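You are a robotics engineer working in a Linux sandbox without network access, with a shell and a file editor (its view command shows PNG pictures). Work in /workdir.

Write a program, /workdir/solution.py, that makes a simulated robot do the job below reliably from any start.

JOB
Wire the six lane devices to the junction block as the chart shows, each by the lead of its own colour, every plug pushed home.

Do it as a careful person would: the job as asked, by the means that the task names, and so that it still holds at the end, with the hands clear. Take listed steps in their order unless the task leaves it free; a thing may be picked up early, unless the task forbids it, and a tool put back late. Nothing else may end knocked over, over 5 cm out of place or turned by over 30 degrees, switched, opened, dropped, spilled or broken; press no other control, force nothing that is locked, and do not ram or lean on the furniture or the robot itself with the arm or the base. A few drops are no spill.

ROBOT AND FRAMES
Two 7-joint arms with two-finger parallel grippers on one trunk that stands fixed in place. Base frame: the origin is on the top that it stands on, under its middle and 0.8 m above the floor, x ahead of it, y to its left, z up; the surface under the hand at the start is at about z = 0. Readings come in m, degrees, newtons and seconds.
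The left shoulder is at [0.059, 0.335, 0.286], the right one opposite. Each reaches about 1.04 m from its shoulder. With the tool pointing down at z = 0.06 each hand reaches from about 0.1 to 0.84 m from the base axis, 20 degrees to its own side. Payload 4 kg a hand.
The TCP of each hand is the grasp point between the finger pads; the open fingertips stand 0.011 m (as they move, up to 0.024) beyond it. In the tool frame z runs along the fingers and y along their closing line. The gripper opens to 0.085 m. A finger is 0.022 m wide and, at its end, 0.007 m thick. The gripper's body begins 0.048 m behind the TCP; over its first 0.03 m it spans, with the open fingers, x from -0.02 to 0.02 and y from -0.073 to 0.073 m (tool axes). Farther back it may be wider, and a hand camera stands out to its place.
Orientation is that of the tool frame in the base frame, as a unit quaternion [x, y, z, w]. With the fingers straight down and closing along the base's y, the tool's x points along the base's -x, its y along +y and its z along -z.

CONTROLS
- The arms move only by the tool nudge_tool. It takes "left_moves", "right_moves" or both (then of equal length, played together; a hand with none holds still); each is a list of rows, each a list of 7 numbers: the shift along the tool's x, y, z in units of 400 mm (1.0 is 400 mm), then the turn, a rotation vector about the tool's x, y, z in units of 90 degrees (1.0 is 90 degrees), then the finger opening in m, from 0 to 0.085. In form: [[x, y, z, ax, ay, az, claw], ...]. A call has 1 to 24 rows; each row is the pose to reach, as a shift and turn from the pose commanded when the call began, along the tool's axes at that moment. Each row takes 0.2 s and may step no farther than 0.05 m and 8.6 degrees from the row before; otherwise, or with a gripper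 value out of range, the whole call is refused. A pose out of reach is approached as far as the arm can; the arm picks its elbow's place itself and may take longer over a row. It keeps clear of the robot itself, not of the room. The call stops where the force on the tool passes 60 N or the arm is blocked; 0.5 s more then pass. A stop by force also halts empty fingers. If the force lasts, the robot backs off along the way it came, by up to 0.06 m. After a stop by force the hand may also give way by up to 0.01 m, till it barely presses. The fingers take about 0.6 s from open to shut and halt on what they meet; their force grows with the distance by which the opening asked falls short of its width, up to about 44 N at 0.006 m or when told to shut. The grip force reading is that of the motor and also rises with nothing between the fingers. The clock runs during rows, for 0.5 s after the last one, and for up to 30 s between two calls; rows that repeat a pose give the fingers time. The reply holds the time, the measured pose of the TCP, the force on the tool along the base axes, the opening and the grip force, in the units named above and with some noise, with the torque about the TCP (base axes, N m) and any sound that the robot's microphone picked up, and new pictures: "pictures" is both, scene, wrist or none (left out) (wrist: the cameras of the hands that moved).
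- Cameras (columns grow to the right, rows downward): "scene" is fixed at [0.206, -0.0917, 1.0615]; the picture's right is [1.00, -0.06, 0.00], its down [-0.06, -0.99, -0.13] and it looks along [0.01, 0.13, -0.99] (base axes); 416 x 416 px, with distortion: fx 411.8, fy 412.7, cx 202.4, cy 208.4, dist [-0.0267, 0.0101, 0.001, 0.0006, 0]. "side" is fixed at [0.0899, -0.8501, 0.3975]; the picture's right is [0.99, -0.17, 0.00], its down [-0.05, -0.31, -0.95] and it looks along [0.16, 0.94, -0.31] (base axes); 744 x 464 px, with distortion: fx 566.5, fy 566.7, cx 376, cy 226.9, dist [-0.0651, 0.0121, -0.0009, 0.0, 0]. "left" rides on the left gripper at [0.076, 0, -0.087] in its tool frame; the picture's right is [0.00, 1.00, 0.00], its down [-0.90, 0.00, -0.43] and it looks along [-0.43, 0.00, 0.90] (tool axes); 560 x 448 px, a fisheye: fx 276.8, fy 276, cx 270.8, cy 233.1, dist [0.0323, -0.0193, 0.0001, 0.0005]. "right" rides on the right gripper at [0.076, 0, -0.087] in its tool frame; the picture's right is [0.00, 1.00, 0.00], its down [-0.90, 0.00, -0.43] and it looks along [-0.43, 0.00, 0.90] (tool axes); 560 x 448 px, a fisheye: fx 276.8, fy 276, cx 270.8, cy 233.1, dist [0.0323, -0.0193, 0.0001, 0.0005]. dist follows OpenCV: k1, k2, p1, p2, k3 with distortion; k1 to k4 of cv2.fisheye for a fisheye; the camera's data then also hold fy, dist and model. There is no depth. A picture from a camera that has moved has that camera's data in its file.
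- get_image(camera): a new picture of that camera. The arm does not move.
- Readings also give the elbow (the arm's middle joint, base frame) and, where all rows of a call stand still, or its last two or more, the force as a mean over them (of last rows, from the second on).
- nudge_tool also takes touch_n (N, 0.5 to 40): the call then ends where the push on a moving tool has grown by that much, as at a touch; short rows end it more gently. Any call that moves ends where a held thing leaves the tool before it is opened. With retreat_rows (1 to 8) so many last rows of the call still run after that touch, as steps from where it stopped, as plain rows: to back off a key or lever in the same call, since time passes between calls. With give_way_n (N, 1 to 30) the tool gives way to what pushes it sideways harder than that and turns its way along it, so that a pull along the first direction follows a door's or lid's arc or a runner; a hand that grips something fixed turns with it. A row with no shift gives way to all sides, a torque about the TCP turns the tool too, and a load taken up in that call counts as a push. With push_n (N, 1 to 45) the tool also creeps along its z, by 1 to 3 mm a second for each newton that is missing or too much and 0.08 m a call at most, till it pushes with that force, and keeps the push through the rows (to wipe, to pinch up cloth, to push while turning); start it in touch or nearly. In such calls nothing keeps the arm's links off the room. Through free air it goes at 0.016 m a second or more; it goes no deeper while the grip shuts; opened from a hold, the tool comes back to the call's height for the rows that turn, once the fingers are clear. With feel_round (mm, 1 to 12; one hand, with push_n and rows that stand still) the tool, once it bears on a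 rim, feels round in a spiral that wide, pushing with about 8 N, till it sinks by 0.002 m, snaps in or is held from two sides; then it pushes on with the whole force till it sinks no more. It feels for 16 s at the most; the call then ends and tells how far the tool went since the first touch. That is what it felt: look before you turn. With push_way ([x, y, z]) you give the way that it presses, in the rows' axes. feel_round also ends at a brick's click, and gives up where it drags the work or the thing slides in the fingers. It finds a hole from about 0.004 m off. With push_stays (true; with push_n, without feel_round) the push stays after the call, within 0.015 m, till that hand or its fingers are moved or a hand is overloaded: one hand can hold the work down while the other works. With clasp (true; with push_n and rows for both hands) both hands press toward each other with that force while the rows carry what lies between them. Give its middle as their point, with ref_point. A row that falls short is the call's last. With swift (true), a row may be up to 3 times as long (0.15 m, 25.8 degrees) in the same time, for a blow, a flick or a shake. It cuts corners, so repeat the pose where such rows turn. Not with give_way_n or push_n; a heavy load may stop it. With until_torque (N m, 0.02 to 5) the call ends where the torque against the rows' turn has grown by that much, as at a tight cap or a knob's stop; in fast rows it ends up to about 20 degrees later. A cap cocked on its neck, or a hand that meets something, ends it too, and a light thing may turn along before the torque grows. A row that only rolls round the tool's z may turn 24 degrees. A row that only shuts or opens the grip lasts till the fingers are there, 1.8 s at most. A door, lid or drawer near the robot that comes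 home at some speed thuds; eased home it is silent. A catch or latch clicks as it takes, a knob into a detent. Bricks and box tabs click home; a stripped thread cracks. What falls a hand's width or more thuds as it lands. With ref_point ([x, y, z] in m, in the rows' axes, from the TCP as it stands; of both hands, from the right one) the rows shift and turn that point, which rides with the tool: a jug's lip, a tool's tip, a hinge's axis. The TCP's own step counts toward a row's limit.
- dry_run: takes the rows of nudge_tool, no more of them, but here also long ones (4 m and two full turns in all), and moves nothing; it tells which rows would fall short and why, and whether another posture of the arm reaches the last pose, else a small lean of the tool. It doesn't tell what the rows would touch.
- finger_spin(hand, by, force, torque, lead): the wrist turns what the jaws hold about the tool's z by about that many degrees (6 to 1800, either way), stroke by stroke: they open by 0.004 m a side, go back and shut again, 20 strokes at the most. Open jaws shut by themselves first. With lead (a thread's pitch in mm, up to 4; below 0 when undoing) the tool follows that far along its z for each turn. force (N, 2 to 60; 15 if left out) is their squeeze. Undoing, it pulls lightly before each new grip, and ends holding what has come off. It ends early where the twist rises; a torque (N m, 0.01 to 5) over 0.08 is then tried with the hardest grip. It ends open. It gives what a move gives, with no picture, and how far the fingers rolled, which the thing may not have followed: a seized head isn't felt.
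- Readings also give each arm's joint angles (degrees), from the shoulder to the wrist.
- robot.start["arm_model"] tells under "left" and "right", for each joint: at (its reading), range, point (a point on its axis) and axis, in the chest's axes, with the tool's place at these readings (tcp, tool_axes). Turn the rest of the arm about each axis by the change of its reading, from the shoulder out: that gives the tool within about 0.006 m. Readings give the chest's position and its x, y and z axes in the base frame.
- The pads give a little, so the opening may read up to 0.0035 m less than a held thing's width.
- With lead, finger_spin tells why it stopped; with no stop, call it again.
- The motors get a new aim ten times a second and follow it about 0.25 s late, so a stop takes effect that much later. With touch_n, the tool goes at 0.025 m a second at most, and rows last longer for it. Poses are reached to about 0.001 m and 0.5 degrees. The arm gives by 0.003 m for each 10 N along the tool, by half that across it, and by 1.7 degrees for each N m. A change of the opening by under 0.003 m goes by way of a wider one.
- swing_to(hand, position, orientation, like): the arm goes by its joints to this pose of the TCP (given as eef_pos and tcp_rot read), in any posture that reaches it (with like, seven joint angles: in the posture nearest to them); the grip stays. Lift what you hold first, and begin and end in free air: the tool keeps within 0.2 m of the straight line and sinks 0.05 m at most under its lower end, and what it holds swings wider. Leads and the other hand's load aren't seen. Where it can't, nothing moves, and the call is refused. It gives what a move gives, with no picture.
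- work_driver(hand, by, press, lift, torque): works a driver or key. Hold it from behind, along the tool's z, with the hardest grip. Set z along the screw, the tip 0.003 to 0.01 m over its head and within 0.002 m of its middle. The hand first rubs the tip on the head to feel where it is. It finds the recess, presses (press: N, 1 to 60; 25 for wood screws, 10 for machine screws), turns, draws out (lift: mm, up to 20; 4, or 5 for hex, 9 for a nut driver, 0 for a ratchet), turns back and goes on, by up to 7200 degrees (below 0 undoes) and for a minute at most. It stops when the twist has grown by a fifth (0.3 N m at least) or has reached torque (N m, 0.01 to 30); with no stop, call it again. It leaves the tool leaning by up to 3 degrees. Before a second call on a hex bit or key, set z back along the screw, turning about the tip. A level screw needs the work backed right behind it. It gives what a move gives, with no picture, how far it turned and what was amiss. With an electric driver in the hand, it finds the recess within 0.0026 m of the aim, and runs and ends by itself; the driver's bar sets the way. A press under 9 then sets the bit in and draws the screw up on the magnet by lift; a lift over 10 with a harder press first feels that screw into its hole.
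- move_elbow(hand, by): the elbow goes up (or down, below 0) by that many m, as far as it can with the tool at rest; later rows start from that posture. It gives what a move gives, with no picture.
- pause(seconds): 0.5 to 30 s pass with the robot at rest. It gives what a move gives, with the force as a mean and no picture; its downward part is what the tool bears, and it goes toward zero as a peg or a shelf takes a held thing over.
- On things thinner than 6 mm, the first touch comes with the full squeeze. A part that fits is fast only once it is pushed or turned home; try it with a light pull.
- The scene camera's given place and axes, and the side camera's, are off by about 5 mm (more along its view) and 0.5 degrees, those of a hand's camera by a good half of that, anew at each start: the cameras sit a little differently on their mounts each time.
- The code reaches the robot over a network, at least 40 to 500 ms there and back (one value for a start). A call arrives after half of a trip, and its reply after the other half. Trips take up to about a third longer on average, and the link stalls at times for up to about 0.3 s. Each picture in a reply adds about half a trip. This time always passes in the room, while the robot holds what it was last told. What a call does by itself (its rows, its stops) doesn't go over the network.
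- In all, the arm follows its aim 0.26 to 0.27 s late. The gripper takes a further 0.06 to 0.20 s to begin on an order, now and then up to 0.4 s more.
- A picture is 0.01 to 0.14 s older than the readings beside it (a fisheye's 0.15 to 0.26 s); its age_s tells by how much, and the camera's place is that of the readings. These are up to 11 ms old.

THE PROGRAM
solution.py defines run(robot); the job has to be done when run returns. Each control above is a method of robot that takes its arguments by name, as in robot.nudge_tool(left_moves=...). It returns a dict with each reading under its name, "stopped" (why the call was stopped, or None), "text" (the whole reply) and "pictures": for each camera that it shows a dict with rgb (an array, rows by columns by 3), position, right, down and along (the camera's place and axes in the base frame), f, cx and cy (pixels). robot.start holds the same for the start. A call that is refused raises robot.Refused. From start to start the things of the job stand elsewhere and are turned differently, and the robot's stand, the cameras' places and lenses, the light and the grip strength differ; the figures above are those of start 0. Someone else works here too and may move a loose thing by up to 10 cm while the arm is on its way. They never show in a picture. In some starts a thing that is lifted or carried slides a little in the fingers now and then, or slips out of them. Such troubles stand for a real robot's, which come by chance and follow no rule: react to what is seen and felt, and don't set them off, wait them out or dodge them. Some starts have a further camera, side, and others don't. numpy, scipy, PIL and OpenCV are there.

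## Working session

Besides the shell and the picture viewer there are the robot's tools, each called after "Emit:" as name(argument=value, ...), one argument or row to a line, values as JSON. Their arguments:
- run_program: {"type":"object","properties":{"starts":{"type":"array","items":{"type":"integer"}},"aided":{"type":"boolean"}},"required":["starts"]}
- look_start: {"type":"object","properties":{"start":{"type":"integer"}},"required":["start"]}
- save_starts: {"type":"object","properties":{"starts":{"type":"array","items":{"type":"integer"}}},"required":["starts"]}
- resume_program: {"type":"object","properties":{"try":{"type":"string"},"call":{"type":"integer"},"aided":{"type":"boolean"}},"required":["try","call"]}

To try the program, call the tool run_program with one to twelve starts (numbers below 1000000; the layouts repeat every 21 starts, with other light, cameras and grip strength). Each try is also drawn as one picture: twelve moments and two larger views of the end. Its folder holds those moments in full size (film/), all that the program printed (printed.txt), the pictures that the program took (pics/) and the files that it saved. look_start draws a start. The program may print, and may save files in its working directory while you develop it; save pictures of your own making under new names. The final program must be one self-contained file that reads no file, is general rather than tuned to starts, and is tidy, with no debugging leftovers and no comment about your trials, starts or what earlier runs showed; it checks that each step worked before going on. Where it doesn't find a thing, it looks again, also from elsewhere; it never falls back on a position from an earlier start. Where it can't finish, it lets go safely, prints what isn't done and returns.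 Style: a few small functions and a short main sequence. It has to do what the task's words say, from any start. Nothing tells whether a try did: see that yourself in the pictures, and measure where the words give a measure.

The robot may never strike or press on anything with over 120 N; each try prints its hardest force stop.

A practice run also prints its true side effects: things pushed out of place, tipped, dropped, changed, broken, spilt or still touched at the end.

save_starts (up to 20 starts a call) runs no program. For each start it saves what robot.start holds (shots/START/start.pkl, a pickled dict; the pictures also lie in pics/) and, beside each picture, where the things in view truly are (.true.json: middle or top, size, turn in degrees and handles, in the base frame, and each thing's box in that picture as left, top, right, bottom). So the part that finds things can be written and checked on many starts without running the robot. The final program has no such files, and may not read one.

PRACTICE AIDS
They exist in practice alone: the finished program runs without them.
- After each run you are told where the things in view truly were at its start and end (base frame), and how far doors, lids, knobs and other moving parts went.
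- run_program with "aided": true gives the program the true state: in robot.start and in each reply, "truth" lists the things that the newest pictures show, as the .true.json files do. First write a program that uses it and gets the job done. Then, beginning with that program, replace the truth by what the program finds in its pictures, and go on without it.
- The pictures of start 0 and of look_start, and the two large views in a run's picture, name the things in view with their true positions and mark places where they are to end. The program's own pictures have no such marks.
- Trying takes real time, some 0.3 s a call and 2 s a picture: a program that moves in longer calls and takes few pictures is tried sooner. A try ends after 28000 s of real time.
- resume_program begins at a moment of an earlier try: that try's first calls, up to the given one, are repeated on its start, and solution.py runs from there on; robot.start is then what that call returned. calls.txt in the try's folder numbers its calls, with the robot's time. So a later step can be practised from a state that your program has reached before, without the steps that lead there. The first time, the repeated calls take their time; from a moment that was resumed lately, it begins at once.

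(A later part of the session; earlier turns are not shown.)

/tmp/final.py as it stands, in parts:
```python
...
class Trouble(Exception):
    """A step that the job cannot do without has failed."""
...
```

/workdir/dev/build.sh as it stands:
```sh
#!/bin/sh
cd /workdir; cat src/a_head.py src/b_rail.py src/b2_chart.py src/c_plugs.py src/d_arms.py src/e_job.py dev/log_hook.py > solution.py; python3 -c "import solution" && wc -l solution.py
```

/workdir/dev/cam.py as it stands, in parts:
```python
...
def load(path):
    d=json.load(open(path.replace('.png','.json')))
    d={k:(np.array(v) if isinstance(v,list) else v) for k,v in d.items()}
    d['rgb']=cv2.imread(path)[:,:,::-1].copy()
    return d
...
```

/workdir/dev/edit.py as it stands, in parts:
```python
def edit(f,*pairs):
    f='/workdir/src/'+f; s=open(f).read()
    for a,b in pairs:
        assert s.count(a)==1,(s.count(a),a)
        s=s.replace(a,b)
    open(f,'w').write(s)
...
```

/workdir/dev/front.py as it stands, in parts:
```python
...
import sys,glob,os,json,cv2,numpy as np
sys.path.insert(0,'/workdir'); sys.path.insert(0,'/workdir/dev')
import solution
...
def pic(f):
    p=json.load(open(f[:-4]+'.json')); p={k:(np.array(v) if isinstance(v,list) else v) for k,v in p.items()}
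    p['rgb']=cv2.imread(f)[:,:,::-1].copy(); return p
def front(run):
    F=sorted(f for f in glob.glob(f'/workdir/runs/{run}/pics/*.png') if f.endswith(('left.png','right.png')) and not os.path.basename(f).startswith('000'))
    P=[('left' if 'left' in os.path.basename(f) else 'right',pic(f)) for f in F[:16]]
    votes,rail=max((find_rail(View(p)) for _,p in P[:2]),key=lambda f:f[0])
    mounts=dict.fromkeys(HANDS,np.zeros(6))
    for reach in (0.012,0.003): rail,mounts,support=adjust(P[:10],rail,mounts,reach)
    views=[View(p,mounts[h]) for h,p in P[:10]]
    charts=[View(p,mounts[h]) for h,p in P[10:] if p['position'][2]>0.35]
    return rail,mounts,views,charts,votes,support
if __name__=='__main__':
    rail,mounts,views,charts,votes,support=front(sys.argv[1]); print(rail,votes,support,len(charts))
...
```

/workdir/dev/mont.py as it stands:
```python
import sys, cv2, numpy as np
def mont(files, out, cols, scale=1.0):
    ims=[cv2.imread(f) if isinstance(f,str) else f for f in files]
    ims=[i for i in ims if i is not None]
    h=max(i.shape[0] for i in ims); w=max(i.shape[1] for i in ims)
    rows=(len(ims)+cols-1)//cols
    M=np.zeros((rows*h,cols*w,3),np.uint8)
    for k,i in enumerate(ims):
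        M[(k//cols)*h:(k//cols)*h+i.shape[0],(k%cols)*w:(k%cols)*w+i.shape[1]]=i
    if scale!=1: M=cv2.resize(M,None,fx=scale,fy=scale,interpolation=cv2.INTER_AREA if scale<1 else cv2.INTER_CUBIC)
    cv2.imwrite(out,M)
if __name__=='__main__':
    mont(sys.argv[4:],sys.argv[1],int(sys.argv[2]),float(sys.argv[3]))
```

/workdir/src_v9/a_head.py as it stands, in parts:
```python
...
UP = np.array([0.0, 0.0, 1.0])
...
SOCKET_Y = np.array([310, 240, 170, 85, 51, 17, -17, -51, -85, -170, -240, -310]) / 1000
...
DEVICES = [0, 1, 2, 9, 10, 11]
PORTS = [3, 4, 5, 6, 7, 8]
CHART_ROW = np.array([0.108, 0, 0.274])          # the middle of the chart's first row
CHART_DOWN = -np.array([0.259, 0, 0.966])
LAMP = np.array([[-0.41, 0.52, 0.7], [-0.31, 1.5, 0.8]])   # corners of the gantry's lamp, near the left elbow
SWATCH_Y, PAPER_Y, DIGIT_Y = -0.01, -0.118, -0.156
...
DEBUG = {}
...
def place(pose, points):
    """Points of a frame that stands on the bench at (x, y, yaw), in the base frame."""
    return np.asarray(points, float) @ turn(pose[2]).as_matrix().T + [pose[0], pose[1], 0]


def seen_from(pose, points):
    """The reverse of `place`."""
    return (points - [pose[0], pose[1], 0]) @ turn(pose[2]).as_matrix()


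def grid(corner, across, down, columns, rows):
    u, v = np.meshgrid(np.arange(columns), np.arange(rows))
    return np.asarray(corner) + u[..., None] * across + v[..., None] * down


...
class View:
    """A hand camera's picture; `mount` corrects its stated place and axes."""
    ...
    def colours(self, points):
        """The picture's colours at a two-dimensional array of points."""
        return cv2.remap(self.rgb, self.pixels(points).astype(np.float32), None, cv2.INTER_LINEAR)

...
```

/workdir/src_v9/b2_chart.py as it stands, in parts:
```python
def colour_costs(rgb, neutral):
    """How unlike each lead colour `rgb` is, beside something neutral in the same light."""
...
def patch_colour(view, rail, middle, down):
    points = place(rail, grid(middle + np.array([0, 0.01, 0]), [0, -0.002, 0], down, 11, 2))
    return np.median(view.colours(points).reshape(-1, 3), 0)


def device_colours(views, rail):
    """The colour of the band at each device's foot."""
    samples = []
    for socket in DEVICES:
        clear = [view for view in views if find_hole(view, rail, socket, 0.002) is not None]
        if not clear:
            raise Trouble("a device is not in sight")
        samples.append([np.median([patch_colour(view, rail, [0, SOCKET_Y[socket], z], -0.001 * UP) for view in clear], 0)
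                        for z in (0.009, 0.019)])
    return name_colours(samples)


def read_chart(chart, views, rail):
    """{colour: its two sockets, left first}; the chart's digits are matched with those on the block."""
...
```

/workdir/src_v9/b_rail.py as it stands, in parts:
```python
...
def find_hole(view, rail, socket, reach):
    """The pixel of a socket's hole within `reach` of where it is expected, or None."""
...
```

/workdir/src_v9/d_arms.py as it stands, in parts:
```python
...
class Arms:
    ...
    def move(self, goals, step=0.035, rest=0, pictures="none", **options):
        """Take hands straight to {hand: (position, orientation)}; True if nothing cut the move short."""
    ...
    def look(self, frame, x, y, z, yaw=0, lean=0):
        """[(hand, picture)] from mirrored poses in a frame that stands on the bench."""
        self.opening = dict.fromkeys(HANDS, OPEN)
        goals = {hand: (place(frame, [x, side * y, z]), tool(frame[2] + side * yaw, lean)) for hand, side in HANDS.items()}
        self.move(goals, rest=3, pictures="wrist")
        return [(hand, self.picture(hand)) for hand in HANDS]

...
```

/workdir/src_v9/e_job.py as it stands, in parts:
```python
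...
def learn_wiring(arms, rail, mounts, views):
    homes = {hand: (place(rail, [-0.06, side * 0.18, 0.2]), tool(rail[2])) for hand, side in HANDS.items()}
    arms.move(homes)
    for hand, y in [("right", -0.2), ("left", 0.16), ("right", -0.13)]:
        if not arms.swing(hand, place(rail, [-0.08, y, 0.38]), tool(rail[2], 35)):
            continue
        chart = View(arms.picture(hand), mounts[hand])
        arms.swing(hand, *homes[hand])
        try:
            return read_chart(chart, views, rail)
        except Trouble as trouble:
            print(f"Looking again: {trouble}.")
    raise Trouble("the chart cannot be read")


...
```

View /tmp/m1.png

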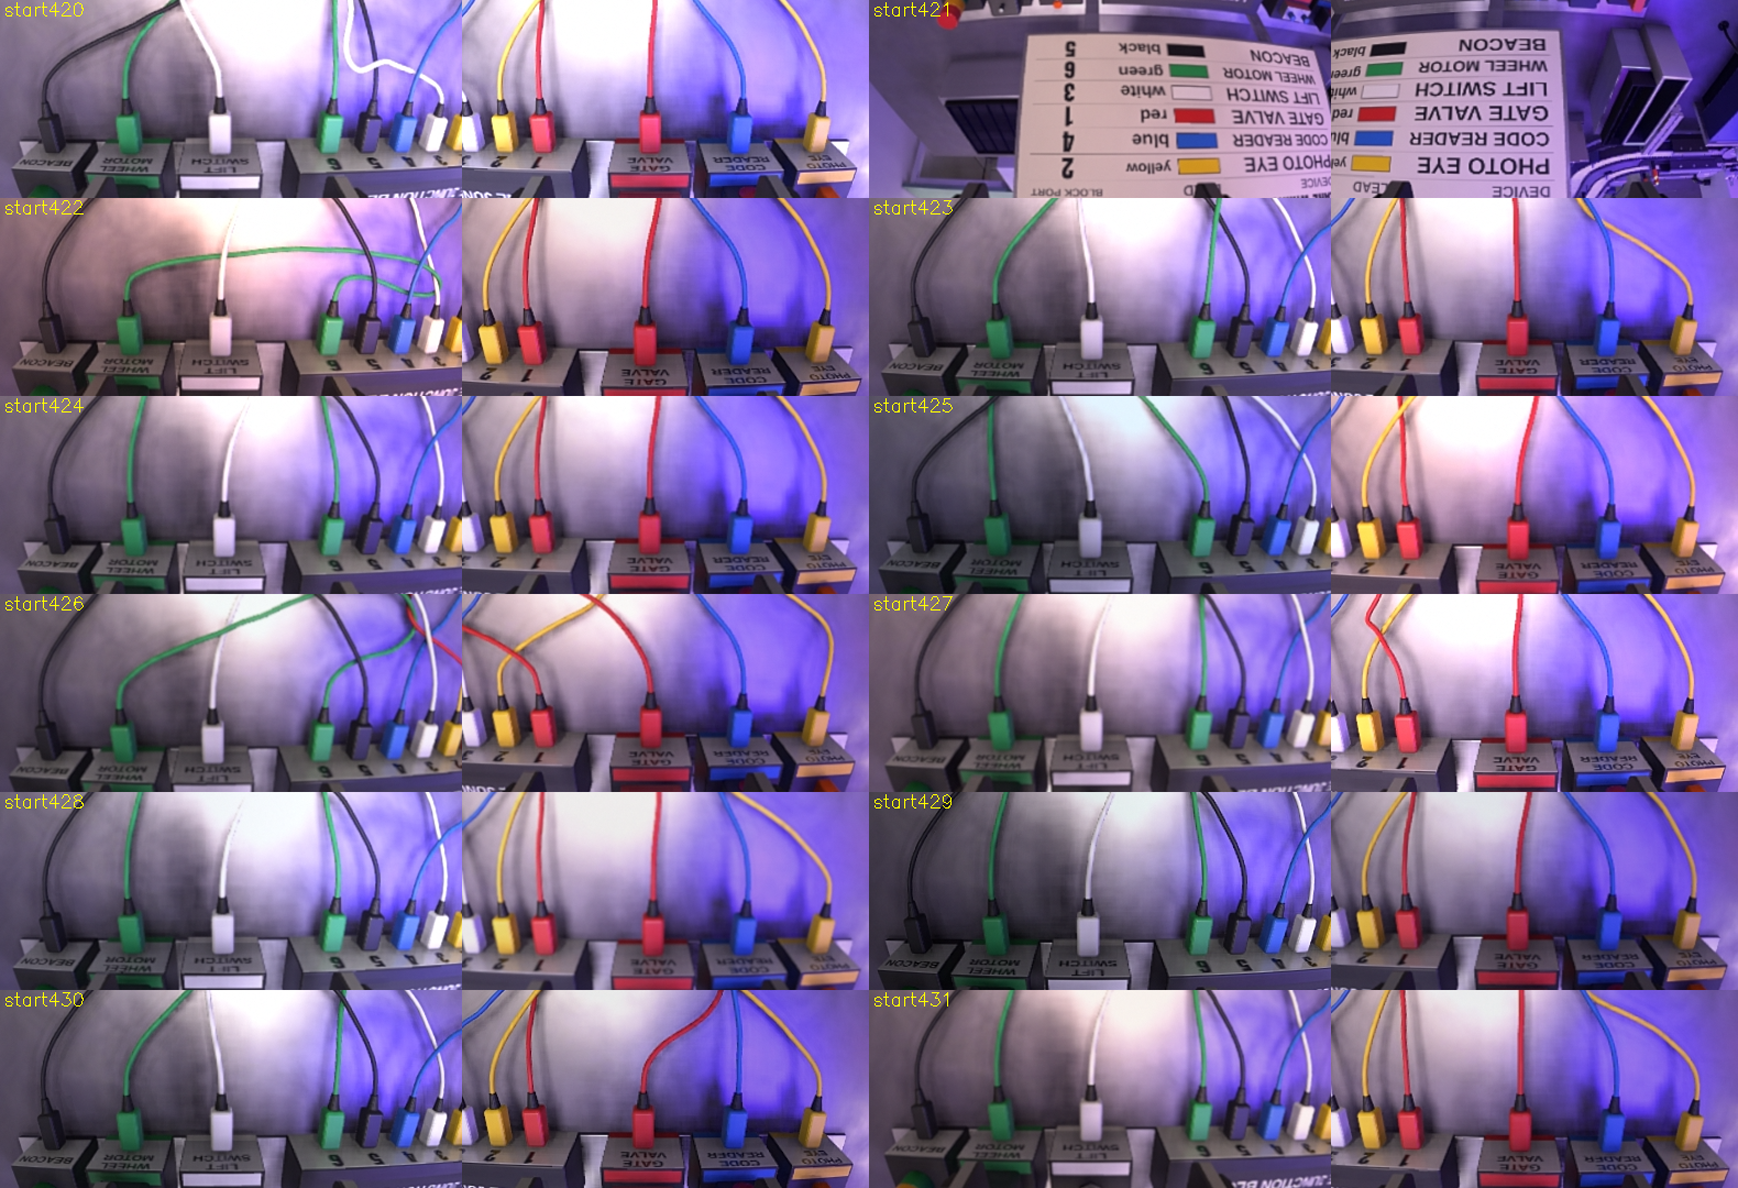

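```bash
cd /workdir; cat > dev/cache_front.py <<'EOF'
import sys,glob,os,pickle,numpy as np
sys.path.insert(0,'/workdir/dev')
from front import *
from multiprocessing import Pool
def one(run):
    try:
        rail,mounts,views,charts,votes,support=front(run)
        return run,dict(rail=rail,mounts=mounts,votes=votes,support=support,ncharts=len(charts))
    except Exception as e:
        return run,repr(e)
if __name__=='__main__':
    path='/workdir/dev/front.pkl'
    C=pickle.load(open(path,'rb')) if os.path.exists(path) else {}
    runs=[r for r in sorted(os.listdir('/workdir/runs')) if r not in C]
    with Pool(2) as p:
        for run,res in p.imap_unordered(one,runs):
            C[run]=res
    pickle.dump(C,open(path,'wb'))
    for r in sorted(C):
        c=C[r]
        print(r, c if isinstance(c,str) else (round(c['votes'],1),c['support'],c['ncharts']),end='; ')
EOF
time OMP_NUM_THREADS=1 OPENBLAS_NUM_THREADS=1 python3 dev/cache_front.py
```

```text
Still running in the background as job /tmp/bash_jobs.1000/7da5526ec332 (pid 5849).
```

```bash
cat /tmp/bash_jobs.1000/7da5526ec332/stdout /tmp/bash_jobs.1000/7da5526ec332/stderr
```

```text
003_start4 ValueError('max() iterable argument is empty'); 004_start4 ValueError('max() iterable argument is empty'); 005_start4 ValueError('max() iterable argument is empty'); 006_start0 ValueError('max() iterable argument is empty'); 006_start12 ValueError('max() iterable argument is empty'); 006_start16 ValueError('max() iterable argument is empty'); 006_start19 ValueError('max() iterable argument is empty'); 006_start8 ValueError('max() iterable argument is empty'); 006_start9 ValueError('max() iterable argument is empty'); 007_start4 ValueError('max() iterable argument is empty'); 008_start21 ValueError('max() iterable argument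 is empty'); 008_start25 ValueError('max() iterable argument is empty'); 010_start42 ValueError('max() iterable argument is empty'); 010_start46 ValueError('max() iterable argument is empty'); 011_start43 ValueError('max() iterable argument is empty'); 011_start44 ValueError('max() iterable argument is empty'); 011_start45 ValueError('max() iterable argument is empty'); 011_start47 ValueError('max() iterable argument is empty'); 011_start48 ValueError('max() iterable argument is empty'); 011_start49 ValueError('max() iterable argument is empty'); 011_start50 ValueError('max() iterable argument is empty'); 011_start51 ValueError('max() iterable argument is empty'); 011_start52 ValueError('max() iterable argument is empty'); 011_start53 ValueError('max() iterable argument is empty'); 012_start45 ValueError('max() iterable argument is empty'); 013_start44 ValueError('max() iterable argument is empty'); 013_start47 ValueError('max() iterable argument is empty'); 013_start52 ValueError('max() iterable argument is empty'); 014_start54 ValueError('max() iterable argument is empty'); 014_start55 ValueError('max() iterable argument is empty'); 014_start56 ValueError('max() iterable argument is empty'); 014_start57 ValueError('max() iterable argument is empty'); 014_start58 ValueError('max() iterable argument is empty'); 014_start59 ValueError('max() iterable argument is empty'); 014_start60 ValueError('max() iterable argument is empty'); 014_start61 ValueError('max() iterable argument is empty'); 014_start62 ValueError('max() iterable argument is empty'); 014_start65 ValueError('max() iterable argument is empty'); 015_start59 (np.float32(2.7), 0, 0); 016_start63 (np.float32(11.0), np.int64(27), 1); 016_start64 (np.float32(12.0), np.int64(29), 1); 016_start66 (np.float32(10.0), np.int64(27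), 1); 016_start67 (np.float32(11.0), np.int64(28), 1); 016_start68 (np.float32(12.0), np.int64(28), 1); 016_start69 (np.float32(11.0), np.int64(29), 1); 016_start70 (np.float32(12.0), np.int64(30), 1); 016_start71 (np.float32(11.0), np.int64(26), 1); 016_start72 (np.float32(11.0), np.int64(29), 1); 016_start73 (np.float32(10.1), np.int64(28), 1); 016_start74 (np.float32(9.8), np.int64(28), 1); 016_start80 (np.float32(10.0), np.int64(28), 1); 017_start100 (np.float32(10.0), np.int64(28), 1); 017_start101 (np.float32(11.0), np.int64(27), 1); 017_start102 (np.float32(12.0), np.int64(29), 1); 017_start104 (np.float32(10.1), np.int64(28), 1); 017_start84 (np.float32(10.0), np.int64(27), 1); 017_start85 (np.float32(12.0), np.int64(30), 1); 017_start86 (np.float32(10.8), np.int64(26), 1); 017_start87 (np.float32(10.2), np.int64(27), 1); 017_start88 (np.float32(9.2), np.int64(28), 1); 017_start93 (np.float32(11.0), np.int64(29), 1); 017_start95 (np.float32(10.0), np.int64(28), 1); 017_start96 (np.float32(11.6), np.int64(25), 1); 018_start105 (np.float32(10.9), np.int64(27), 1); 018_start106 (np.float32(12.0), np.int64(30), 1); 018_start107 (np.float32(11.0), np.int64(26), 1); 018_start108 (np.float32(10.7), np.int64(27), 1); 018_start110 (np.float32(12.0), np.int64(27), 1); 018_start111 (np.float32(11.8), np.int64(28), 1); 018_start112 (np.float32(10.4), np.int64(30), 1); 018_start113 (np.float32(10.7), np.int64(26), 1); 018_start115 (np.float32(10.0), np.int64(27), 1); 018_start118 (np.float32(10.0), np.int64(28), 1); 018_start119 (np.float32(11.3), np.int64(27), 1); 018_start120 (np.float32(10.0), np.int64(28), 1); 019_start105008 (np.float32(10.7), np.int64(26), 1); 019_start2100 (np.float32(11.0), np.int64(27), 1); 019_start210006 (np.float32(11.0), np.int64(29), 1); 019_start31501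 (np.float32(12.0), np.int64(30), 1); 019_start315012 (np.float32(10.9), np.int64(25), 1); 019_start420011 (np.float32(11.0), np.int64(28), 1); 019_start525016 (np.float32(11.7), np.int64(26), 1); 019_start52502 (np.float32(11.0), np.int64(27), 1); 019_start630017 (np.float32(10.9), np.int64(28), 1); 019_start735019 (np.float32(11.0), np.int64(27), 1); 019_start73503 (np.float32(11.0), np.int64(27), 1); 019_start840005 (np.float32(12.0), np.int64(28), 1); 020_start126 (np.float32(10.6), np.int64(27), 1); 020_start127 (np.float32(12.0), np.int64(30), 1); 020_start128 (np.float32(10.0), np.int64(27), 1); 020_start129 (np.float32(10.4), np.int64(27), 1); 020_start131 (np.float32(11.9), np.int64(29), 1); 020_start134 (np.float32(10.8), np.int64(27), 1); 020_start137 (np.float32(11.0), np.int64(28), 1); 020_start139 (np.float32(12.0), np.int64(27), 1); 020_start142 (np.float32(11.0), np.int64(27), 1); 020_start143 (np.float32(11.6), np.int64(28), 1); 020_start145 (np.float32(10.6), np.int64(28), 1); 020_start146 (np.float32(11.4), np.int64(28), 1); 021_start210 (np.float32(9.0), np.int64(27), 1); 021_start211 (np.float32(12.0), np.int64(30), 1); 021_start212 (np.float32(11.0), np.int64(27), 1); 021_start213 (np.float32(9.0), np.int64(26), 1); 021_start214 (np.float32(10.7), np.int64(28), 1); 021_start215 (np.float32(11.9), np.int64(28), 1); 021_start216 (np.float32(11.0), np.int64(29), 1); 021_start217 (np.float32(11.2), np.int64(30), 1); 021_start218 (np.float32(10.7), np.int64(27), 1); 021_start219 (np.float32(11.0), np.int64(28), 1); 021_start220 (np.float32(9.4), np.int64(27), 1); 021_start221 (np.float32(10.3), np.int64(28), 1); 022_start222 (np.float32(9.5), np.int64(28), 1); 022_start223 (np.float32(11.2), np.int64(28), 1); 022_start224 (np.float32(11.4), np.int64(28),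 1); 022_start225 (np.float32(10.1), np.int64(28), 1); 022_start226 (np.float32(11.0), np.int64(28), 1); 022_start227 (np.float32(11.4), np.int64(28), 1); 022_start228 (np.float32(12.0), np.int64(28), 1); 022_start229 (np.float32(9.9), np.int64(28), 1); 022_start230 (np.float32(11.0), np.int64(28), 1); 022_start231 (np.float32(10.0), np.int64(27), 1); 022_start233 (np.float32(10.0), np.int64(26), 1); 022_start236 (np.float32(11.2), np.int64(28), 1); 023_start236 ValueError('max() iterable argument is empty'); 024_start217 (np.float32(11.3), np.int64(30), 1); 025_start217 (np.float32(11.4), np.int64(30), 1); 026_start252 (np.float32(11.0), np.int64(27), 1); 026_start253 (np.float32(12.0), np.int64(30), 1); 026_start254 (np.float32(10.0), np.int64(27), 1); 026_start255 (np.float32(10.0), np.int64(24), 1); 026_start257 (np.float32(12.0), np.int64(27), 1); 026_start258 (np.float32(11.0), np.int64(27), 1); 026_start268 (np.float32(10.9), np.int64(28), 1); 026_start269 (np.float32(12.0), np.int64(28), 1); 026_start272 (np.float32(12.0), np.int64(28), 1); 026_start275 (np.float32(11.0), np.int64(27), 1); 026_start278 (np.float32(12.0), np.int64(28), 1); 026_start299 (np.float32(11.5), np.int64(27), 1); 027_start420 (np.float32(10.0), np.int64(27), 1); 027_start421 (np.float32(11.6), np.int64(30), 3); 027_start422 (np.float32(11.0), np.int64(26), 1); 027_start423 (np.float32(10.2), np.int64(27), 1); 027_start424 (np.float32(11.0), np.int64(28), 1); 027_start425 (np.float32(11.9), np.int64(28), 1); 027_start426 (np.float32(11.0), np.int64(29), 1); 027_start427 (np.float32(12.0), np.int64(30), 1); 027_start428 (np.float32(10.5), np.int64(27), 1); 027_start429 (np.float32(11.0), np.int64(29), 1); 027_start430 (np.float32(10.0), np.int64(27), 1); 027_start431 (np.float32(9.1), np.int64(28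), 1); 
real	14m9.541s
user	27m37.803s
sys	0m5.218s
```

```bash
cd /workdir; cat > dev/fc.py <<'EOF'
import sys,pickle,glob,os
sys.path.insert(0,'/workdir/dev')
from front import *
C={k:v for k,v in pickle.load(open('/workdir/dev/front.pkl','rb')).items() if not isinstance(v,str) and v['support']>10}
def load(run):
    F=sorted(f for f in glob.glob(f'/workdir/runs/{run}/pics/*.png') if f.endswith(('left.png','right.png')) and not os.path.basename(f).startswith('000'))
    P=[('left' if 'left' in os.path.basename(f) else 'right',pic(f)) for f in F[:16]]
    m=C[run]['mounts']
    return C[run]['rail'],[View(p,m[h]) for h,p in P[:10]],[View(p,m[h]) for h,p in P[10:] if p['position'][2]>0.35]
EOF
cat > /tmp/a.py <<'EOF'
import sys; sys.path.insert(0,'/workdir/dev')
from fc import *
rail,views,charts=load('027_start421')
rows=[]
for v in views:
    print(seen_from(rail,v.eye).round(3))
    pts=place(rail,grid([0,0.36,0.12],[0,-0.0005,0],[0,0,-0.0005],1440,250))
    rows.append(v.colours(pts)[:,:,::-1].astype(np.uint8))
cv2.imwrite('/tmp/m1.png',np.vstack([rows[k] for k in (0,1,2,3,4,5)]))
EOF
python3 /tmp/a.py
```

```text
[-0.191  0.068  0.234]
[-0.196 -0.21   0.236]
[-0.154  0.164  0.147]
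[-0.157 -0.172  0.151]
[-0.152  0.231  0.142]
[-0.154 -0.239  0.147]
[-0.147  0.155  0.142]
[-0.151 -0.159  0.146]
[-0.128  0.236  0.142]
[-0.132 -0.244  0.148]
```

View /tmp/m1.png

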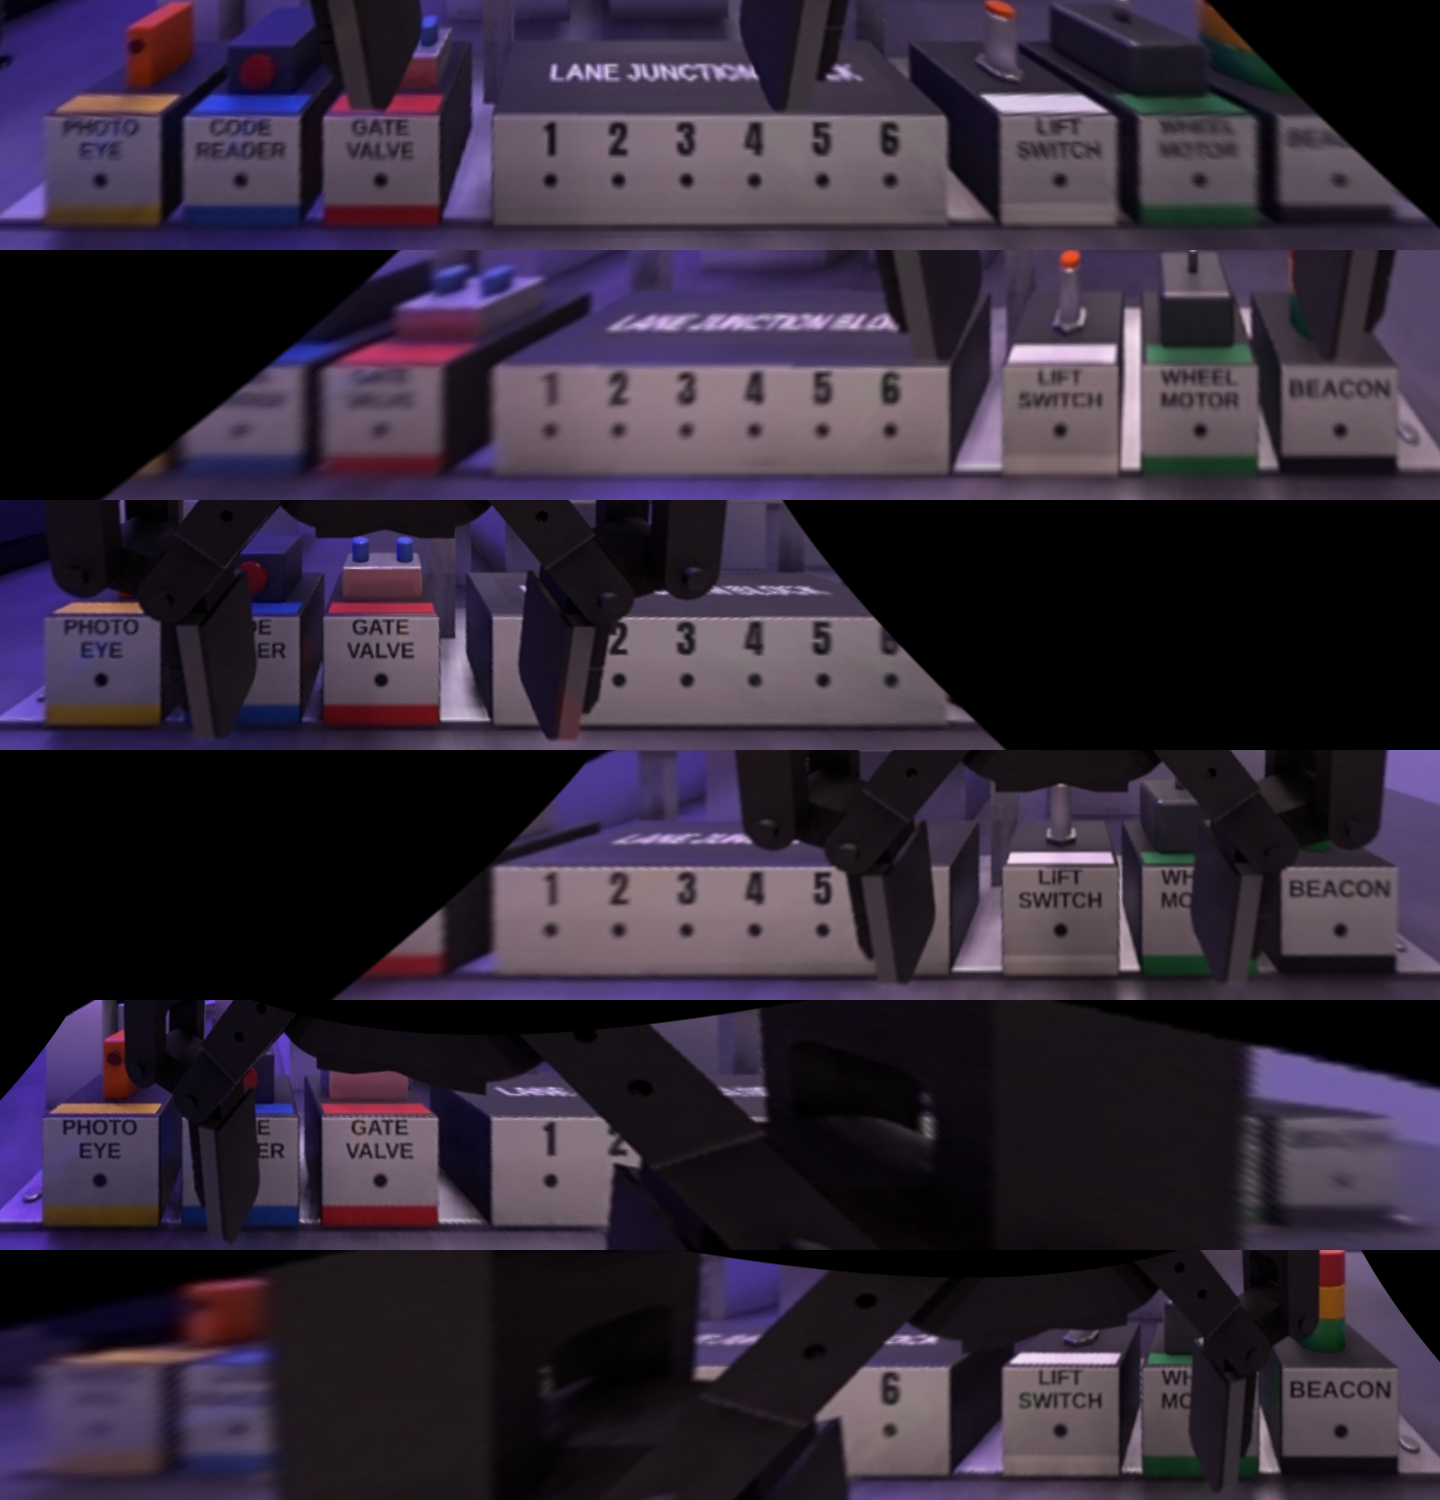

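```bash
cd /workdir; cat > /tmp/a.py <<'EOF'
import sys; sys.path.insert(0,'/workdir/dev')
from fc import *
out={}
zs=np.arange(0.002,0.028,0.001)
for run in sorted(C):
    rail,views,charts=load(run)
    prof=[]
    for s in DEVICES:
        clear=[v for v in views if find_hole(v,rail,s,0.002) is not None]
        pts=place(rail,grid([0,SOCKET_Y[s]+0.01,zs[0]],[0,-0.002,0],0.001*UP,11,len(zs)))
        prof.append([np.median(v.colours(pts),1) for v in clear])
    rows = CHART_ROW + np.outer(range(6), 0.0296 * CHART_DOWN)
    ch=[[[patch_colour(chart, rail, row + [0, y, 0], 0.002 * CHART_DOWN) for y in (SWATCH_Y, PAPER_Y)] for row in rows] for chart in charts]
    read_ok=True
    out[run]=(prof,ch)
pickle.dump((zs,out),open('/tmp/prof.pkl','wb'))
np.set_printoptions(linewidth=200)
print((zs*1000).round())
for k in range(6):
    P=np.array([np.median(out[r][0][k],0) for r in out])
    print(k,'n clear min',min(len(out[r][0][k]) for r in out))
    print(np.median(P,0).T.round().astype(int))
EOF
time python3 /tmp/a.py
```

```text
[ 2.  3.  4.  5.  6.  7.  8.  9. 10. 11. 12. 13. 14. 15. 16. 17. 18. 19. 20. 21. 22. 23. 24. 25. 26. 27.]
0 n clear min 3
[[40 39 36 29 25 37 59 75 82 85 88 89 91 92 93 91 88 86 84 84 84 84 85 85 85 85]
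 [29 28 26 20 16 25 43 56 60 61 62 64 65 67 68 70 71 72 72 73 74 74 75 75 75 75]
 [57 55 50 40 27 24 28 29 26 24 24 26 29 32 40 52 68 80 88 91 92 93 94 95 94 95]]
1 n clear min 3
[[33 32 30 27 22 20 19 18 17 16 16 17 18 19 23 39 60 75 80 82 83 84 85 85 85 85]
 [25 24 24 22 18 20 23 27 28 29 29 30 31 31 32 43 58 69 70 71 72 73 74 74 74 74]
 [50 49 45 41 37 43 55 64 69 71 72 74 76 76 74 77 86 87 86 85 85 86 87 88 88 88]]
2 n clear min 3
[[ 57  56  52  45  39  49  65  78  88  91  94  96  98  98  97  98 107 110 106 105 106 107 108 109 107 106]
 [ 45  44  40  31  22  18  19  19  18  17  16  17  17  19  24  39  66  84  90  92  93  93  95  96  94  93]
 [ 69  67  61  50  38  32  31  28  26  24  24  24  25  27  32  48  75  94 100 102 103 104 105 105 104 103]]
3 n clear min 3
[[ 63  61  56  45  37  48  73  93 101 104 105 107 108 109 111 107 100  94  92  93  94  95  96  96  95  95]
 [ 54  52  48  37  30  42  65  84  90  92  94  95  97  98  99  97  90  85  84  85  85  86  87  87  86  86]
 [ 70  67  62  50  40  48  71  88  94  95  96  98  99 101 103 101  94  89  89  90  91  92  93  93  92  92]]
4 n clear min 3
[[39 39 37 30 24 22 22 22 21 20 19 19 20 22 27 42 64 79 86 88 90 90 91 92 92 92]
 [35 34 32 28 24 29 39 48 52 54 56 56 57 58 58 63 74 82 83 82 83 84 84 84 84 84]
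 [43 43 40 34 28 28 31 33 32 32 32 32 33 34 37 49 66 80 85 87 88 89 90 90 89 89]]
5 n clear min 3
[[47 45 42 35 28 25 22 17 15 16 16 17 17 18 23 43 71 89 94 95 96 96 97 97 97 97]
 [39 38 36 29 22 20 18 13 12 12 13 14 14 14 19 37 64 82 88 88 88 89 90 90 90 90]
 [52 51 48 40 32 29 26 21 19 19 20 21 21 22 25 44 70 88 94 94 95 95 96 96 96 95]]
real	0m32.815s
user	0m31.408s
sys	0m1.448s
```

```bash
cd /workdir; cat > /tmp/b.py <<'EOF'
import sys; sys.path.insert(0,'/workdir/dev')
from fc import *
zs,out=pickle.load(open('/tmp/prof.pkl','rb'))
def stat(samples):
    Cc=np.array([colour_costs(*s) for s in samples]); r,n=linear_sum_assignment(Cc)
    own=Cc[:,n]; d=own.diagonal(); sw=own+own.T-np.add.outer(d,d)+9*np.eye(6)
    return tuple(n),d,sw.min()
for name,(a,b) in dict(old=((6,7),(16,17)),new=((10,11),(20,21))).items():
    R=[]
    for run,(prof,ch) in out.items():
        S=[[np.median([np.mean(p[list(i)],0) for p in prof[k]],0) for i in (a,b)] for k in range(6)]
        R.append(stat(S))
    print(name,set(r[0] for r in R)); D=np.array([r[1] for r in R])
    print(' max',D.max(0).round(2),'p90',np.percentile(D,90,axis=0).round(2),'margin',np.sort([r[2] for r in R])[:5].round(2))
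R=[stat(c) for run,(prof,ch) in out.items() for c in ch]
print('chart',set(r[0] for r in R)); D=np.array([r[1] for r in R])
print(' max',D.max(0).round(2),'p90',np.percentile(D,90,axis=0).round(2),'margin',np.sort([r[2] for r in R])[:5].round(2))
EOF
python3 /tmp/b.py; sh dev/build.sh; cat > /tmp/c.py <<'EOF'
import sys; sys.path.insert(0,'/workdir/dev')
from fc import *
L=[]
for run in sorted(C):
    rail,views,charts=load(run)
    for ch in charts:
        try: w=read_chart(ch,views,rail)
        except Trouble as t: print(run,t)
        l=solution.DEBUG['likeness']; r,p=linear_sum_assignment(-l)
        own=l[:,p]; d=own.diagonal(); sw=np.add.outer(d,d)-own-own.T+9*np.eye(6)
        L.append((d.min(),sw.min(),tuple(p)))
print(np.sort([x[0] for x in L])[:8].round(2),np.sort([x[1] for x in L])[:8].round(2),set(x[2] for x in L))
EOF
python3 /tmp/c.py
```

```text
old {(np.int64(1), np.int64(3), np.int64(0), np.int64(4), np.int64(2), np.int64(5))}
 max [0.18 0.33 0.29 0.94 0.89 0.33] p90 [0.14 0.22 0.26 0.65 0.5  0.24] margin [0.12 0.25 0.32 0.6  0.61]
new {(np.int64(1), np.int64(3), np.int64(0), np.int64(4), np.int64(2), np.int64(5))}
 max [0.05 0.11 0.11 0.12 0.24 0.3 ] p90 [0.03 0.07 0.07 0.   0.2  0.24] margin [1.75 1.77 1.78 1.78 1.78]
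chart {(np.int64(1), np.int64(3), np.int64(0), np.int64(4), np.int64(2), np.int64(5))}
 max [0.09 0.06 0.03 0.11 0.33 0.5 ] p90 [0.08 0.03 0.02 0.   0.27 0.35] margin [1.58 1.61 1.75 1.79 1.8 ]
1046 solution.py
027_start421 the colours on the chart or on the devices are not clear
027_start421 the colours on the chart or on the devices are not clear
027_start421 the colours on the chart or on the devices are not clear
[0.94 0.94 0.95 0.95 0.95 0.95 0.95 0.95] [0.12 0.13 0.14 0.14 0.15 0.15 0.15 0.15] {(np.int64(1), np.int64(3), np.int64(0), np.int64(2), np.int64(5), np.int64(4))}
```

```bash
cd /workdir; cat src/d_arms.py; cat dev/final.py; cat dev/edit.py
```

```text
# ---------------------------------------------------------------- arms

class Arms:
    """Moves the hands to poses in the base frame and keeps the newest readings."""

    def __init__(self, robot):
        self.robot, self.reply = robot, robot.start
        self.aim = {hand: self.pose(hand) for hand in HANDS}
        self.opening, self.heard = dict.fromkeys(HANDS, OPEN), set()

    def read(self, hand, name):
        return np.array(self.reply[f"{hand}_{name}"])

    def pose(self, hand):
        return self.read(hand, "eef_pos"), Rotation.from_quat(self.read(hand, "tcp_rot"))

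    def way(self, hand, position, orientation):
        """The shift and the turn from the commanded pose to this one, in the tool's axes."""
        back = self.aim[hand][1].inv()
        return np.r_[back.apply(position - self.aim[hand][0]), (back * orientation).as_rotvec(degrees=True)]

    def row(self, hand, way):
        return [*map(float, way / ([0.4] * 3 + [90] * 3)), self.opening[hand]]

    def reaches(self, hand, poses):
        rows = [self.row(hand, self.way(hand, *pose)) for pose in poses]
        return "fall short" not in self.robot.dry_run(**{f"{hand}_moves": rows})["text"]

    def move(self, goals, step=0.035, rest=0, pictures="none", **options):
        """Take hands straight to {hand: (position, orientation)}; True if nothing cut the move short."""
        ways = {hand: self.way(hand, *goal) for hand, goal in goals.items()}
        count = max(max(np.linalg.norm(way[:3]) / step, np.linalg.norm(way[3:]) / 7) for way in ways.values())
        if count > 18:
            half = {hand: ((self.aim[hand][0] + goals[hand][0]) / 2,
                           self.aim[hand][1] * Rotation.from_rotvec(way[3:] / 2, degrees=True)) for hand, way in ways.items()}
            return self.move(half, step, **options) and self.move(goals, step, rest, pictures, **options)
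        shares = np.r_[np.linspace(0, 1, int(count) + 2)[1:], np.ones(rest)]
        rows = {f"{hand}_moves": [self.row(hand, share * way) for share in shares] for hand, way in ways.items()}
        self.reply = self.robot.nudge_tool(**rows, pictures=pictures, **options)
        self.heard |= {sound for sound in ("snap", "pop") if sound in str(self.reply.get("heard"))}
        done = not self.reply["stopped"] and "out of reach" not in self.reply["text"]
        self.aim.update(goals if done else {hand: self.pose(hand) for hand in goals})
        return done

    def move_exactly(self, hand, position, orientation, **options):
        for _ in range(3):
            if not self.move({hand: (position, orientation)}, rest=1, **options):
                return False
            if np.linalg.norm(self.pose(hand)[0] - position) < 0.0018:
                break
            self.aim[hand] = self.pose(hand)
        return True

    def shift(self, hand, by, **options):
        return self.move({hand: (self.aim[hand][0] + by, self.aim[hand][1])}, **options)

    def grip(self, hand, opening):
        """Open or shut the fingers; gives the width at which they stand."""
        self.opening[hand] = opening
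        self.move({hand: self.aim[hand]}, rest=1)
        return self.read(hand, "gripper_width")

    def swing(self, hand, position, orientation):
        """Go by the joints into the roomy posture at this pose; False if the arm has no way there."""
        try:
            self.reply = self.robot.swing_to(hand=hand, position=position.tolist(), orientation=orientation.as_quat().tolist(),
                                             like=POSTURE)
        except self.robot.Refused:
            return False
        self.aim[hand] = self.pose(hand)
        return True

    def unwind(self, hand):
        """An arm that has passed over its shoulder has little room left: swing it back."""
        if abs(self.read(hand, "joint angles")[0]) > 100:
            self.swing(hand, *self.aim[hand])

    def look(self, frame, x, y, z, yaw=0, lean=0):
        """[(hand, picture)] from mirrored poses in a frame that stands on the bench."""
        self.opening = dict.fromkeys(HANDS, OPEN)
        goals = {hand: (place(frame, [x, side * y, z]), tool(frame[2] + side * yaw, lean)) for hand, side in HANDS.items()}
        self.move(goals, rest=3, pictures="wrist")
        return [(hand, self.picture(hand)) for hand in HANDS]

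    def picture(self, hand):
        return self.reply["pictures"].get(hand) or self.robot.get_image(camera=hand)["pictures"][hand]


# writes the tidy program: the sources without their logging lines
import re,sys
s=''.join(open(f'/workdir/src/{f}.py').read() for f in 'a_head b_rail b2_chart c_plugs d_arms e_job'.split())
s='\n'.join(l for l in s.split('\n') if 'LOGP' not in l and 'DEBUG' not in l).rstrip()+'\n'
open(sys.argv[1] if len(sys.argv)>1 else '/workdir/solution.py','w').write(s); print(s.count('\n'),'lines; longest',max(map(len,s.split('\n'))))
def edit(f,*pairs):
    f='/workdir/src/'+f; s=open(f).read()
    for a,b in pairs:
        assert s.count(a)==1,(s.count(a),a)
        s=s.replace(a,b)
    open(f,'w').write(s)
def between(f,a,b,new):
    f='/workdir/src/'+f; s=open(f).read(); i=s.index(a); j=s.index(b,i) if b else len(s)
    open(f,'w').write(s[:i]+new+s[j:])
```

```bash
cd /workdir; cat > /tmp/a.py <<'EOF'
import sys; sys.path.insert(0,'/workdir/dev')
from fc import *
from mont import mont
ims=[]
runs=sorted(C)
for run in runs[::14]+['027_start421']:
    rail,views,charts=load(run)
    ch=charts[-1]
    corner=CHART_ROW+[0,0.2,0]-0.03*CHART_DOWN
    im=ch.colours(place(rail,grid(corner,[0,-0.001,0],0.001*CHART_DOWN,400,210)))[:,:,::-1].astype(np.uint8).copy()
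    for r in range(6):
        for y in (SWATCH_Y,PAPER_Y):
            u=int(round((0.2-(y+0.01))*1000)); v=int(round(30+29.6*r))
            cv2.rectangle(im,(u,v),(u+20,v+2),(255,0,255),1)
    ims.append(im)
mont(ims,'/tmp/m1.png',3,1.2)
EOF
python3 /tmp/a.py
```

```text
(no output)
```

View /tmp/m1.png

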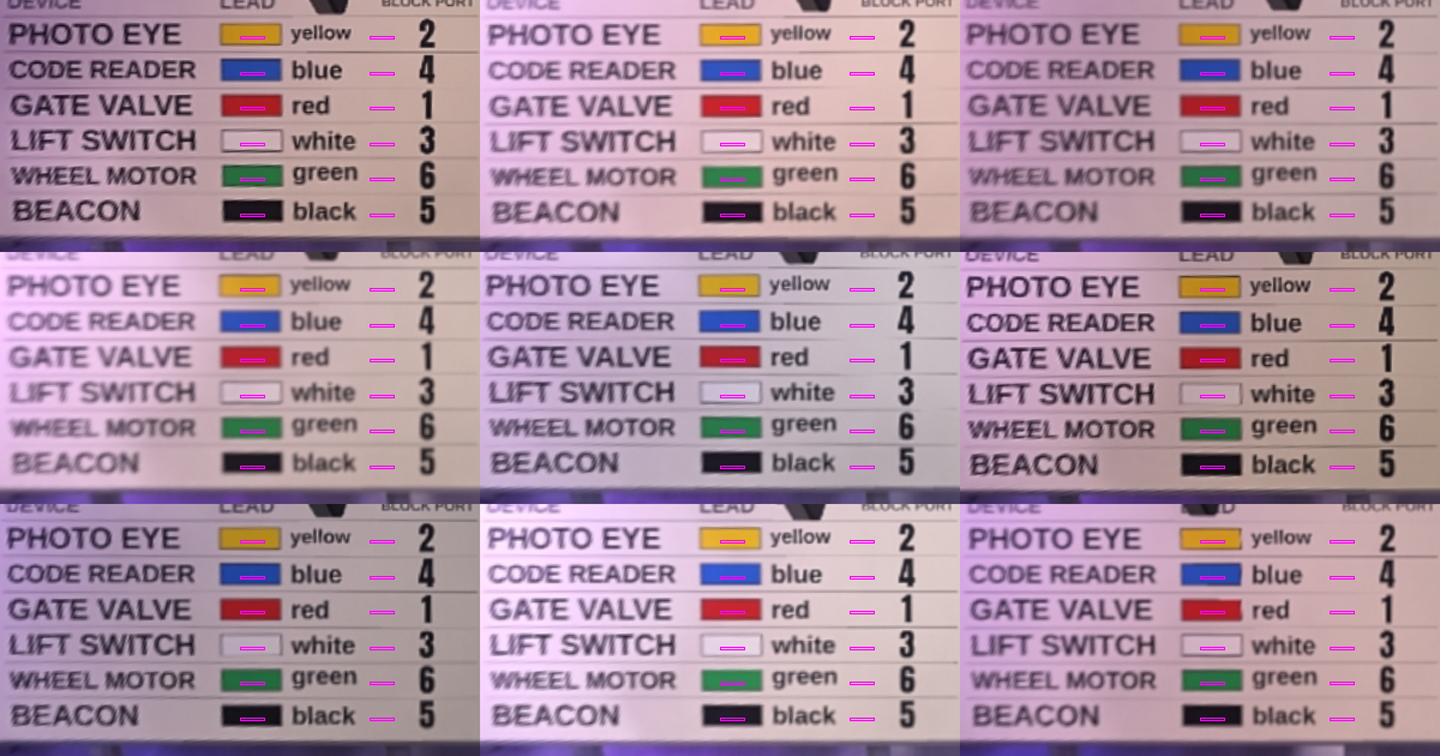

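```bash
cd /workdir; python3 - <<'EOF'
import sys; sys.path.insert(0,'dev')
from edit import *
edit('b2_chart.py',
 ('for z in (0.009, 0.019)])','for z in (BAND_Z, FACE_Z)])'),
 ('row + [0, y, 0], 0.002 * CHART_DOWN) for y','row + [0, y, 0], -0.002 * CHART_DOWN) for y'))
edit('a_head.py',
 ('PORTS = [3, 4, 5, 6, 7, 8]\n','PORTS = [3, 4, 5, 6, 7, 8]\nBAND_Z, FACE_Z = 0.013, 0.023                    # on a device\'s front: its coloured band, and plain grey above it\n'))
edit('e_job.py',
 ('''    arms.move(homes)
    for hand, y in [("right", -0.2), ("left", 0.16), ("right", -0.13)]:
        if not''','''    for hand, y in [("right", -0.2), ("left", 0.16), ("right", -0.13)]:
        arms.move(homes)
        if not'''),
 ('''            print(f"Looking again: {trouble}.")
''','''            print(f"Looking again: {trouble}.")
            views = views + [View(picture, mounts[side]) for side, picture in arms.look(rail, -0.07, abs(y), 0.12, lean=10)]
'''))
EOF
sh dev/build.sh; cat > /tmp/c.py <<'EOF'
import sys; sys.path.insert(0,'/workdir/dev')
from fc import *
W=set(); worst=[]
orig=solution.name_colours
def nc(samples):
    Cc=np.array([colour_costs(*s) for s in samples]); r,n=linear_sum_assignment(Cc); worst.append(Cc[r,n].max()); return orig(samples)
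solution.name_colours=nc
n=0
for run in sorted(C):
    rail,views,charts=load(run)
    for ch in charts:
        try: W.add(str(read_chart(ch,views,rail))); n+=1
        except Trouble as t: print(run,t)
print(n,W,np.sort(worst)[-6:].round(2))
EOF
python3 /tmp/c.py; sed -n '/^def learn_wiring/,/^def free_sockets/p' src/e_job.py
```

```text
1048 solution.py
112 {"{'yellow': [0, 4], 'blue': [1, 6], 'red': [2, 3], 'white': [5, 9], 'green': [8, 10], 'black': [7, 11]}"} [0.39 0.41 0.41 0.43 0.45 0.5 ]
def learn_wiring(arms, rail, mounts, views):
    homes = {hand: (place(rail, [-0.06, side * 0.18, 0.2]), tool(rail[2])) for hand, side in HANDS.items()}
    for hand, y in [("right", -0.2), ("left", 0.16), ("right", -0.13)]:
        arms.move(homes)
        if not arms.swing(hand, place(rail, [-0.08, y, 0.38]), tool(rail[2], 35)):
            continue
        chart = View(arms.picture(hand), mounts[hand])
        arms.swing(hand, *homes[hand])
        try:
            return read_chart(chart, views, rail)
        except Trouble as trouble:
            print(f"Looking again: {trouble}.")
            views = views + [View(picture, mounts[side]) for side, picture in arms.look(rail, -0.07, abs(y), 0.12, lean=10)]
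    raise Trouble("the chart cannot be read")


def free_sockets(job, colour):
```

```bash
cd /workdir; rm -rf src_v10; cp -r src src_v10; python3 dev/final.py; cp solution.py dev/final_v10.py; cat >> solution.py <<'EOF'


_read, _count = read_chart, [0]


def read_chart(*args):
    _count[0] += 1
    wiring = _read(*args)
    print("read", _count[0], len(args[1]), wiring)
    if _count[0] < 3:
        raise Trouble("forced")
    return wiring
EOF
python3 -c "import solution"
```

```text
990 lines; longest 130
```

Emit:
run_program(
  starts=[421],
)

```text
start 421: the program ran to its end; ended at 795 s after 389 calls; force stops 0; side effects: none; picture: runs/028_start421/film.png
truly, at the start (base frame, m): yellow lead middle [0.23, 0.188, 0.003]; yellow plug middle [0.348, 0.238, 0.008], turned -85.0 degrees; yellow plug middle [0.355, 0.158, 0.008], turned -85.0 degrees; blue lead middle [0.28, 0.338, 0.003]; blue plug middle [0.405, 0.366, 0.008], turned -96.0 degrees; blue plug middle [0.397, 0.286, 0.008], turned -96.0 degrees; red lead middle [0.209, 0.077, 0.003]; red plug middle [0.335, 0.102, 0.008], turned -97.0 degrees; red plug middle [0.325, 0.023, 0.008], turned -97.0 degrees; white lead middle [0.2, -0.216, 0.003]; white plug middle [0.307, -0.145, 0.008], turned -74.0 degrees; white plug middle [0.328, -0.222, 0.008], turned -74.0 degrees; green lead middle [0.286, -0.082, 0.003]; green plug middle [0.408, -0.04, 0.008], turned -89.0 degrees; green plug middle [0.409, -0.12, 0.008], turned -89.0 degrees; black lead middle [0.243, -0.407, 0.003]
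truly, at the end (base frame, m): yellow lead middle [0.329, 0.191, 0.015]; yellow plug middle [0.433, 0.32, 0.03], turned -90.0 degrees; yellow plug middle [0.432, 0.062, 0.03], turned -93.0 degrees; blue lead middle [0.328, 0.117, 0.017]; blue plug middle [0.433, 0.25, 0.03], turned -90.0 degrees; blue plug middle [0.433, -0.007, 0.03], turned -90.0 degrees; red lead middle [0.312, 0.142, 0.012]; red plug middle [0.433, 0.18, 0.03], turned -90.0 degrees; red plug middle [0.433, 0.095, 0.03], turned -90.0 degrees; white lead middle [0.321, -0.085, 0.014]; white plug middle [0.433, 0.027, 0.03], turned -90.0 degrees; white plug middle [0.433, -0.16, 0.03], turned -90.0 degrees; green lead middle [0.32, -0.128, 0.013]; green plug middle [0.433, -0.075, 0.03], turned -91.0 degrees; green plug middle [0.432, -0.23, 0.029], turned -90.0 degrees; black lead middle [0.329, -0.17, 0.016]
read 1 10 {'yellow': [0, 4], 'blue': [1, 6], 'red': [2, 3], 'white': [5, 9], 'green': [8, 10], 'black': [7, 11]}
Looking again: forced.
read 2 12 {'yellow': [0, 4], 'blue': [1, 6], 'red': [2, 3], 'white': [5, 9], 'green': [8, 10], 'black': [7, 11]}
Looking again: forced.
read 3 14 {'yellow': [0, 4], 'blue': [1, 6], 'red': [2, 3], 'white': [5, 9], 'green': [8, 10], 'black': [7, 11]}
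All six leads are wired as the chart shows.
```

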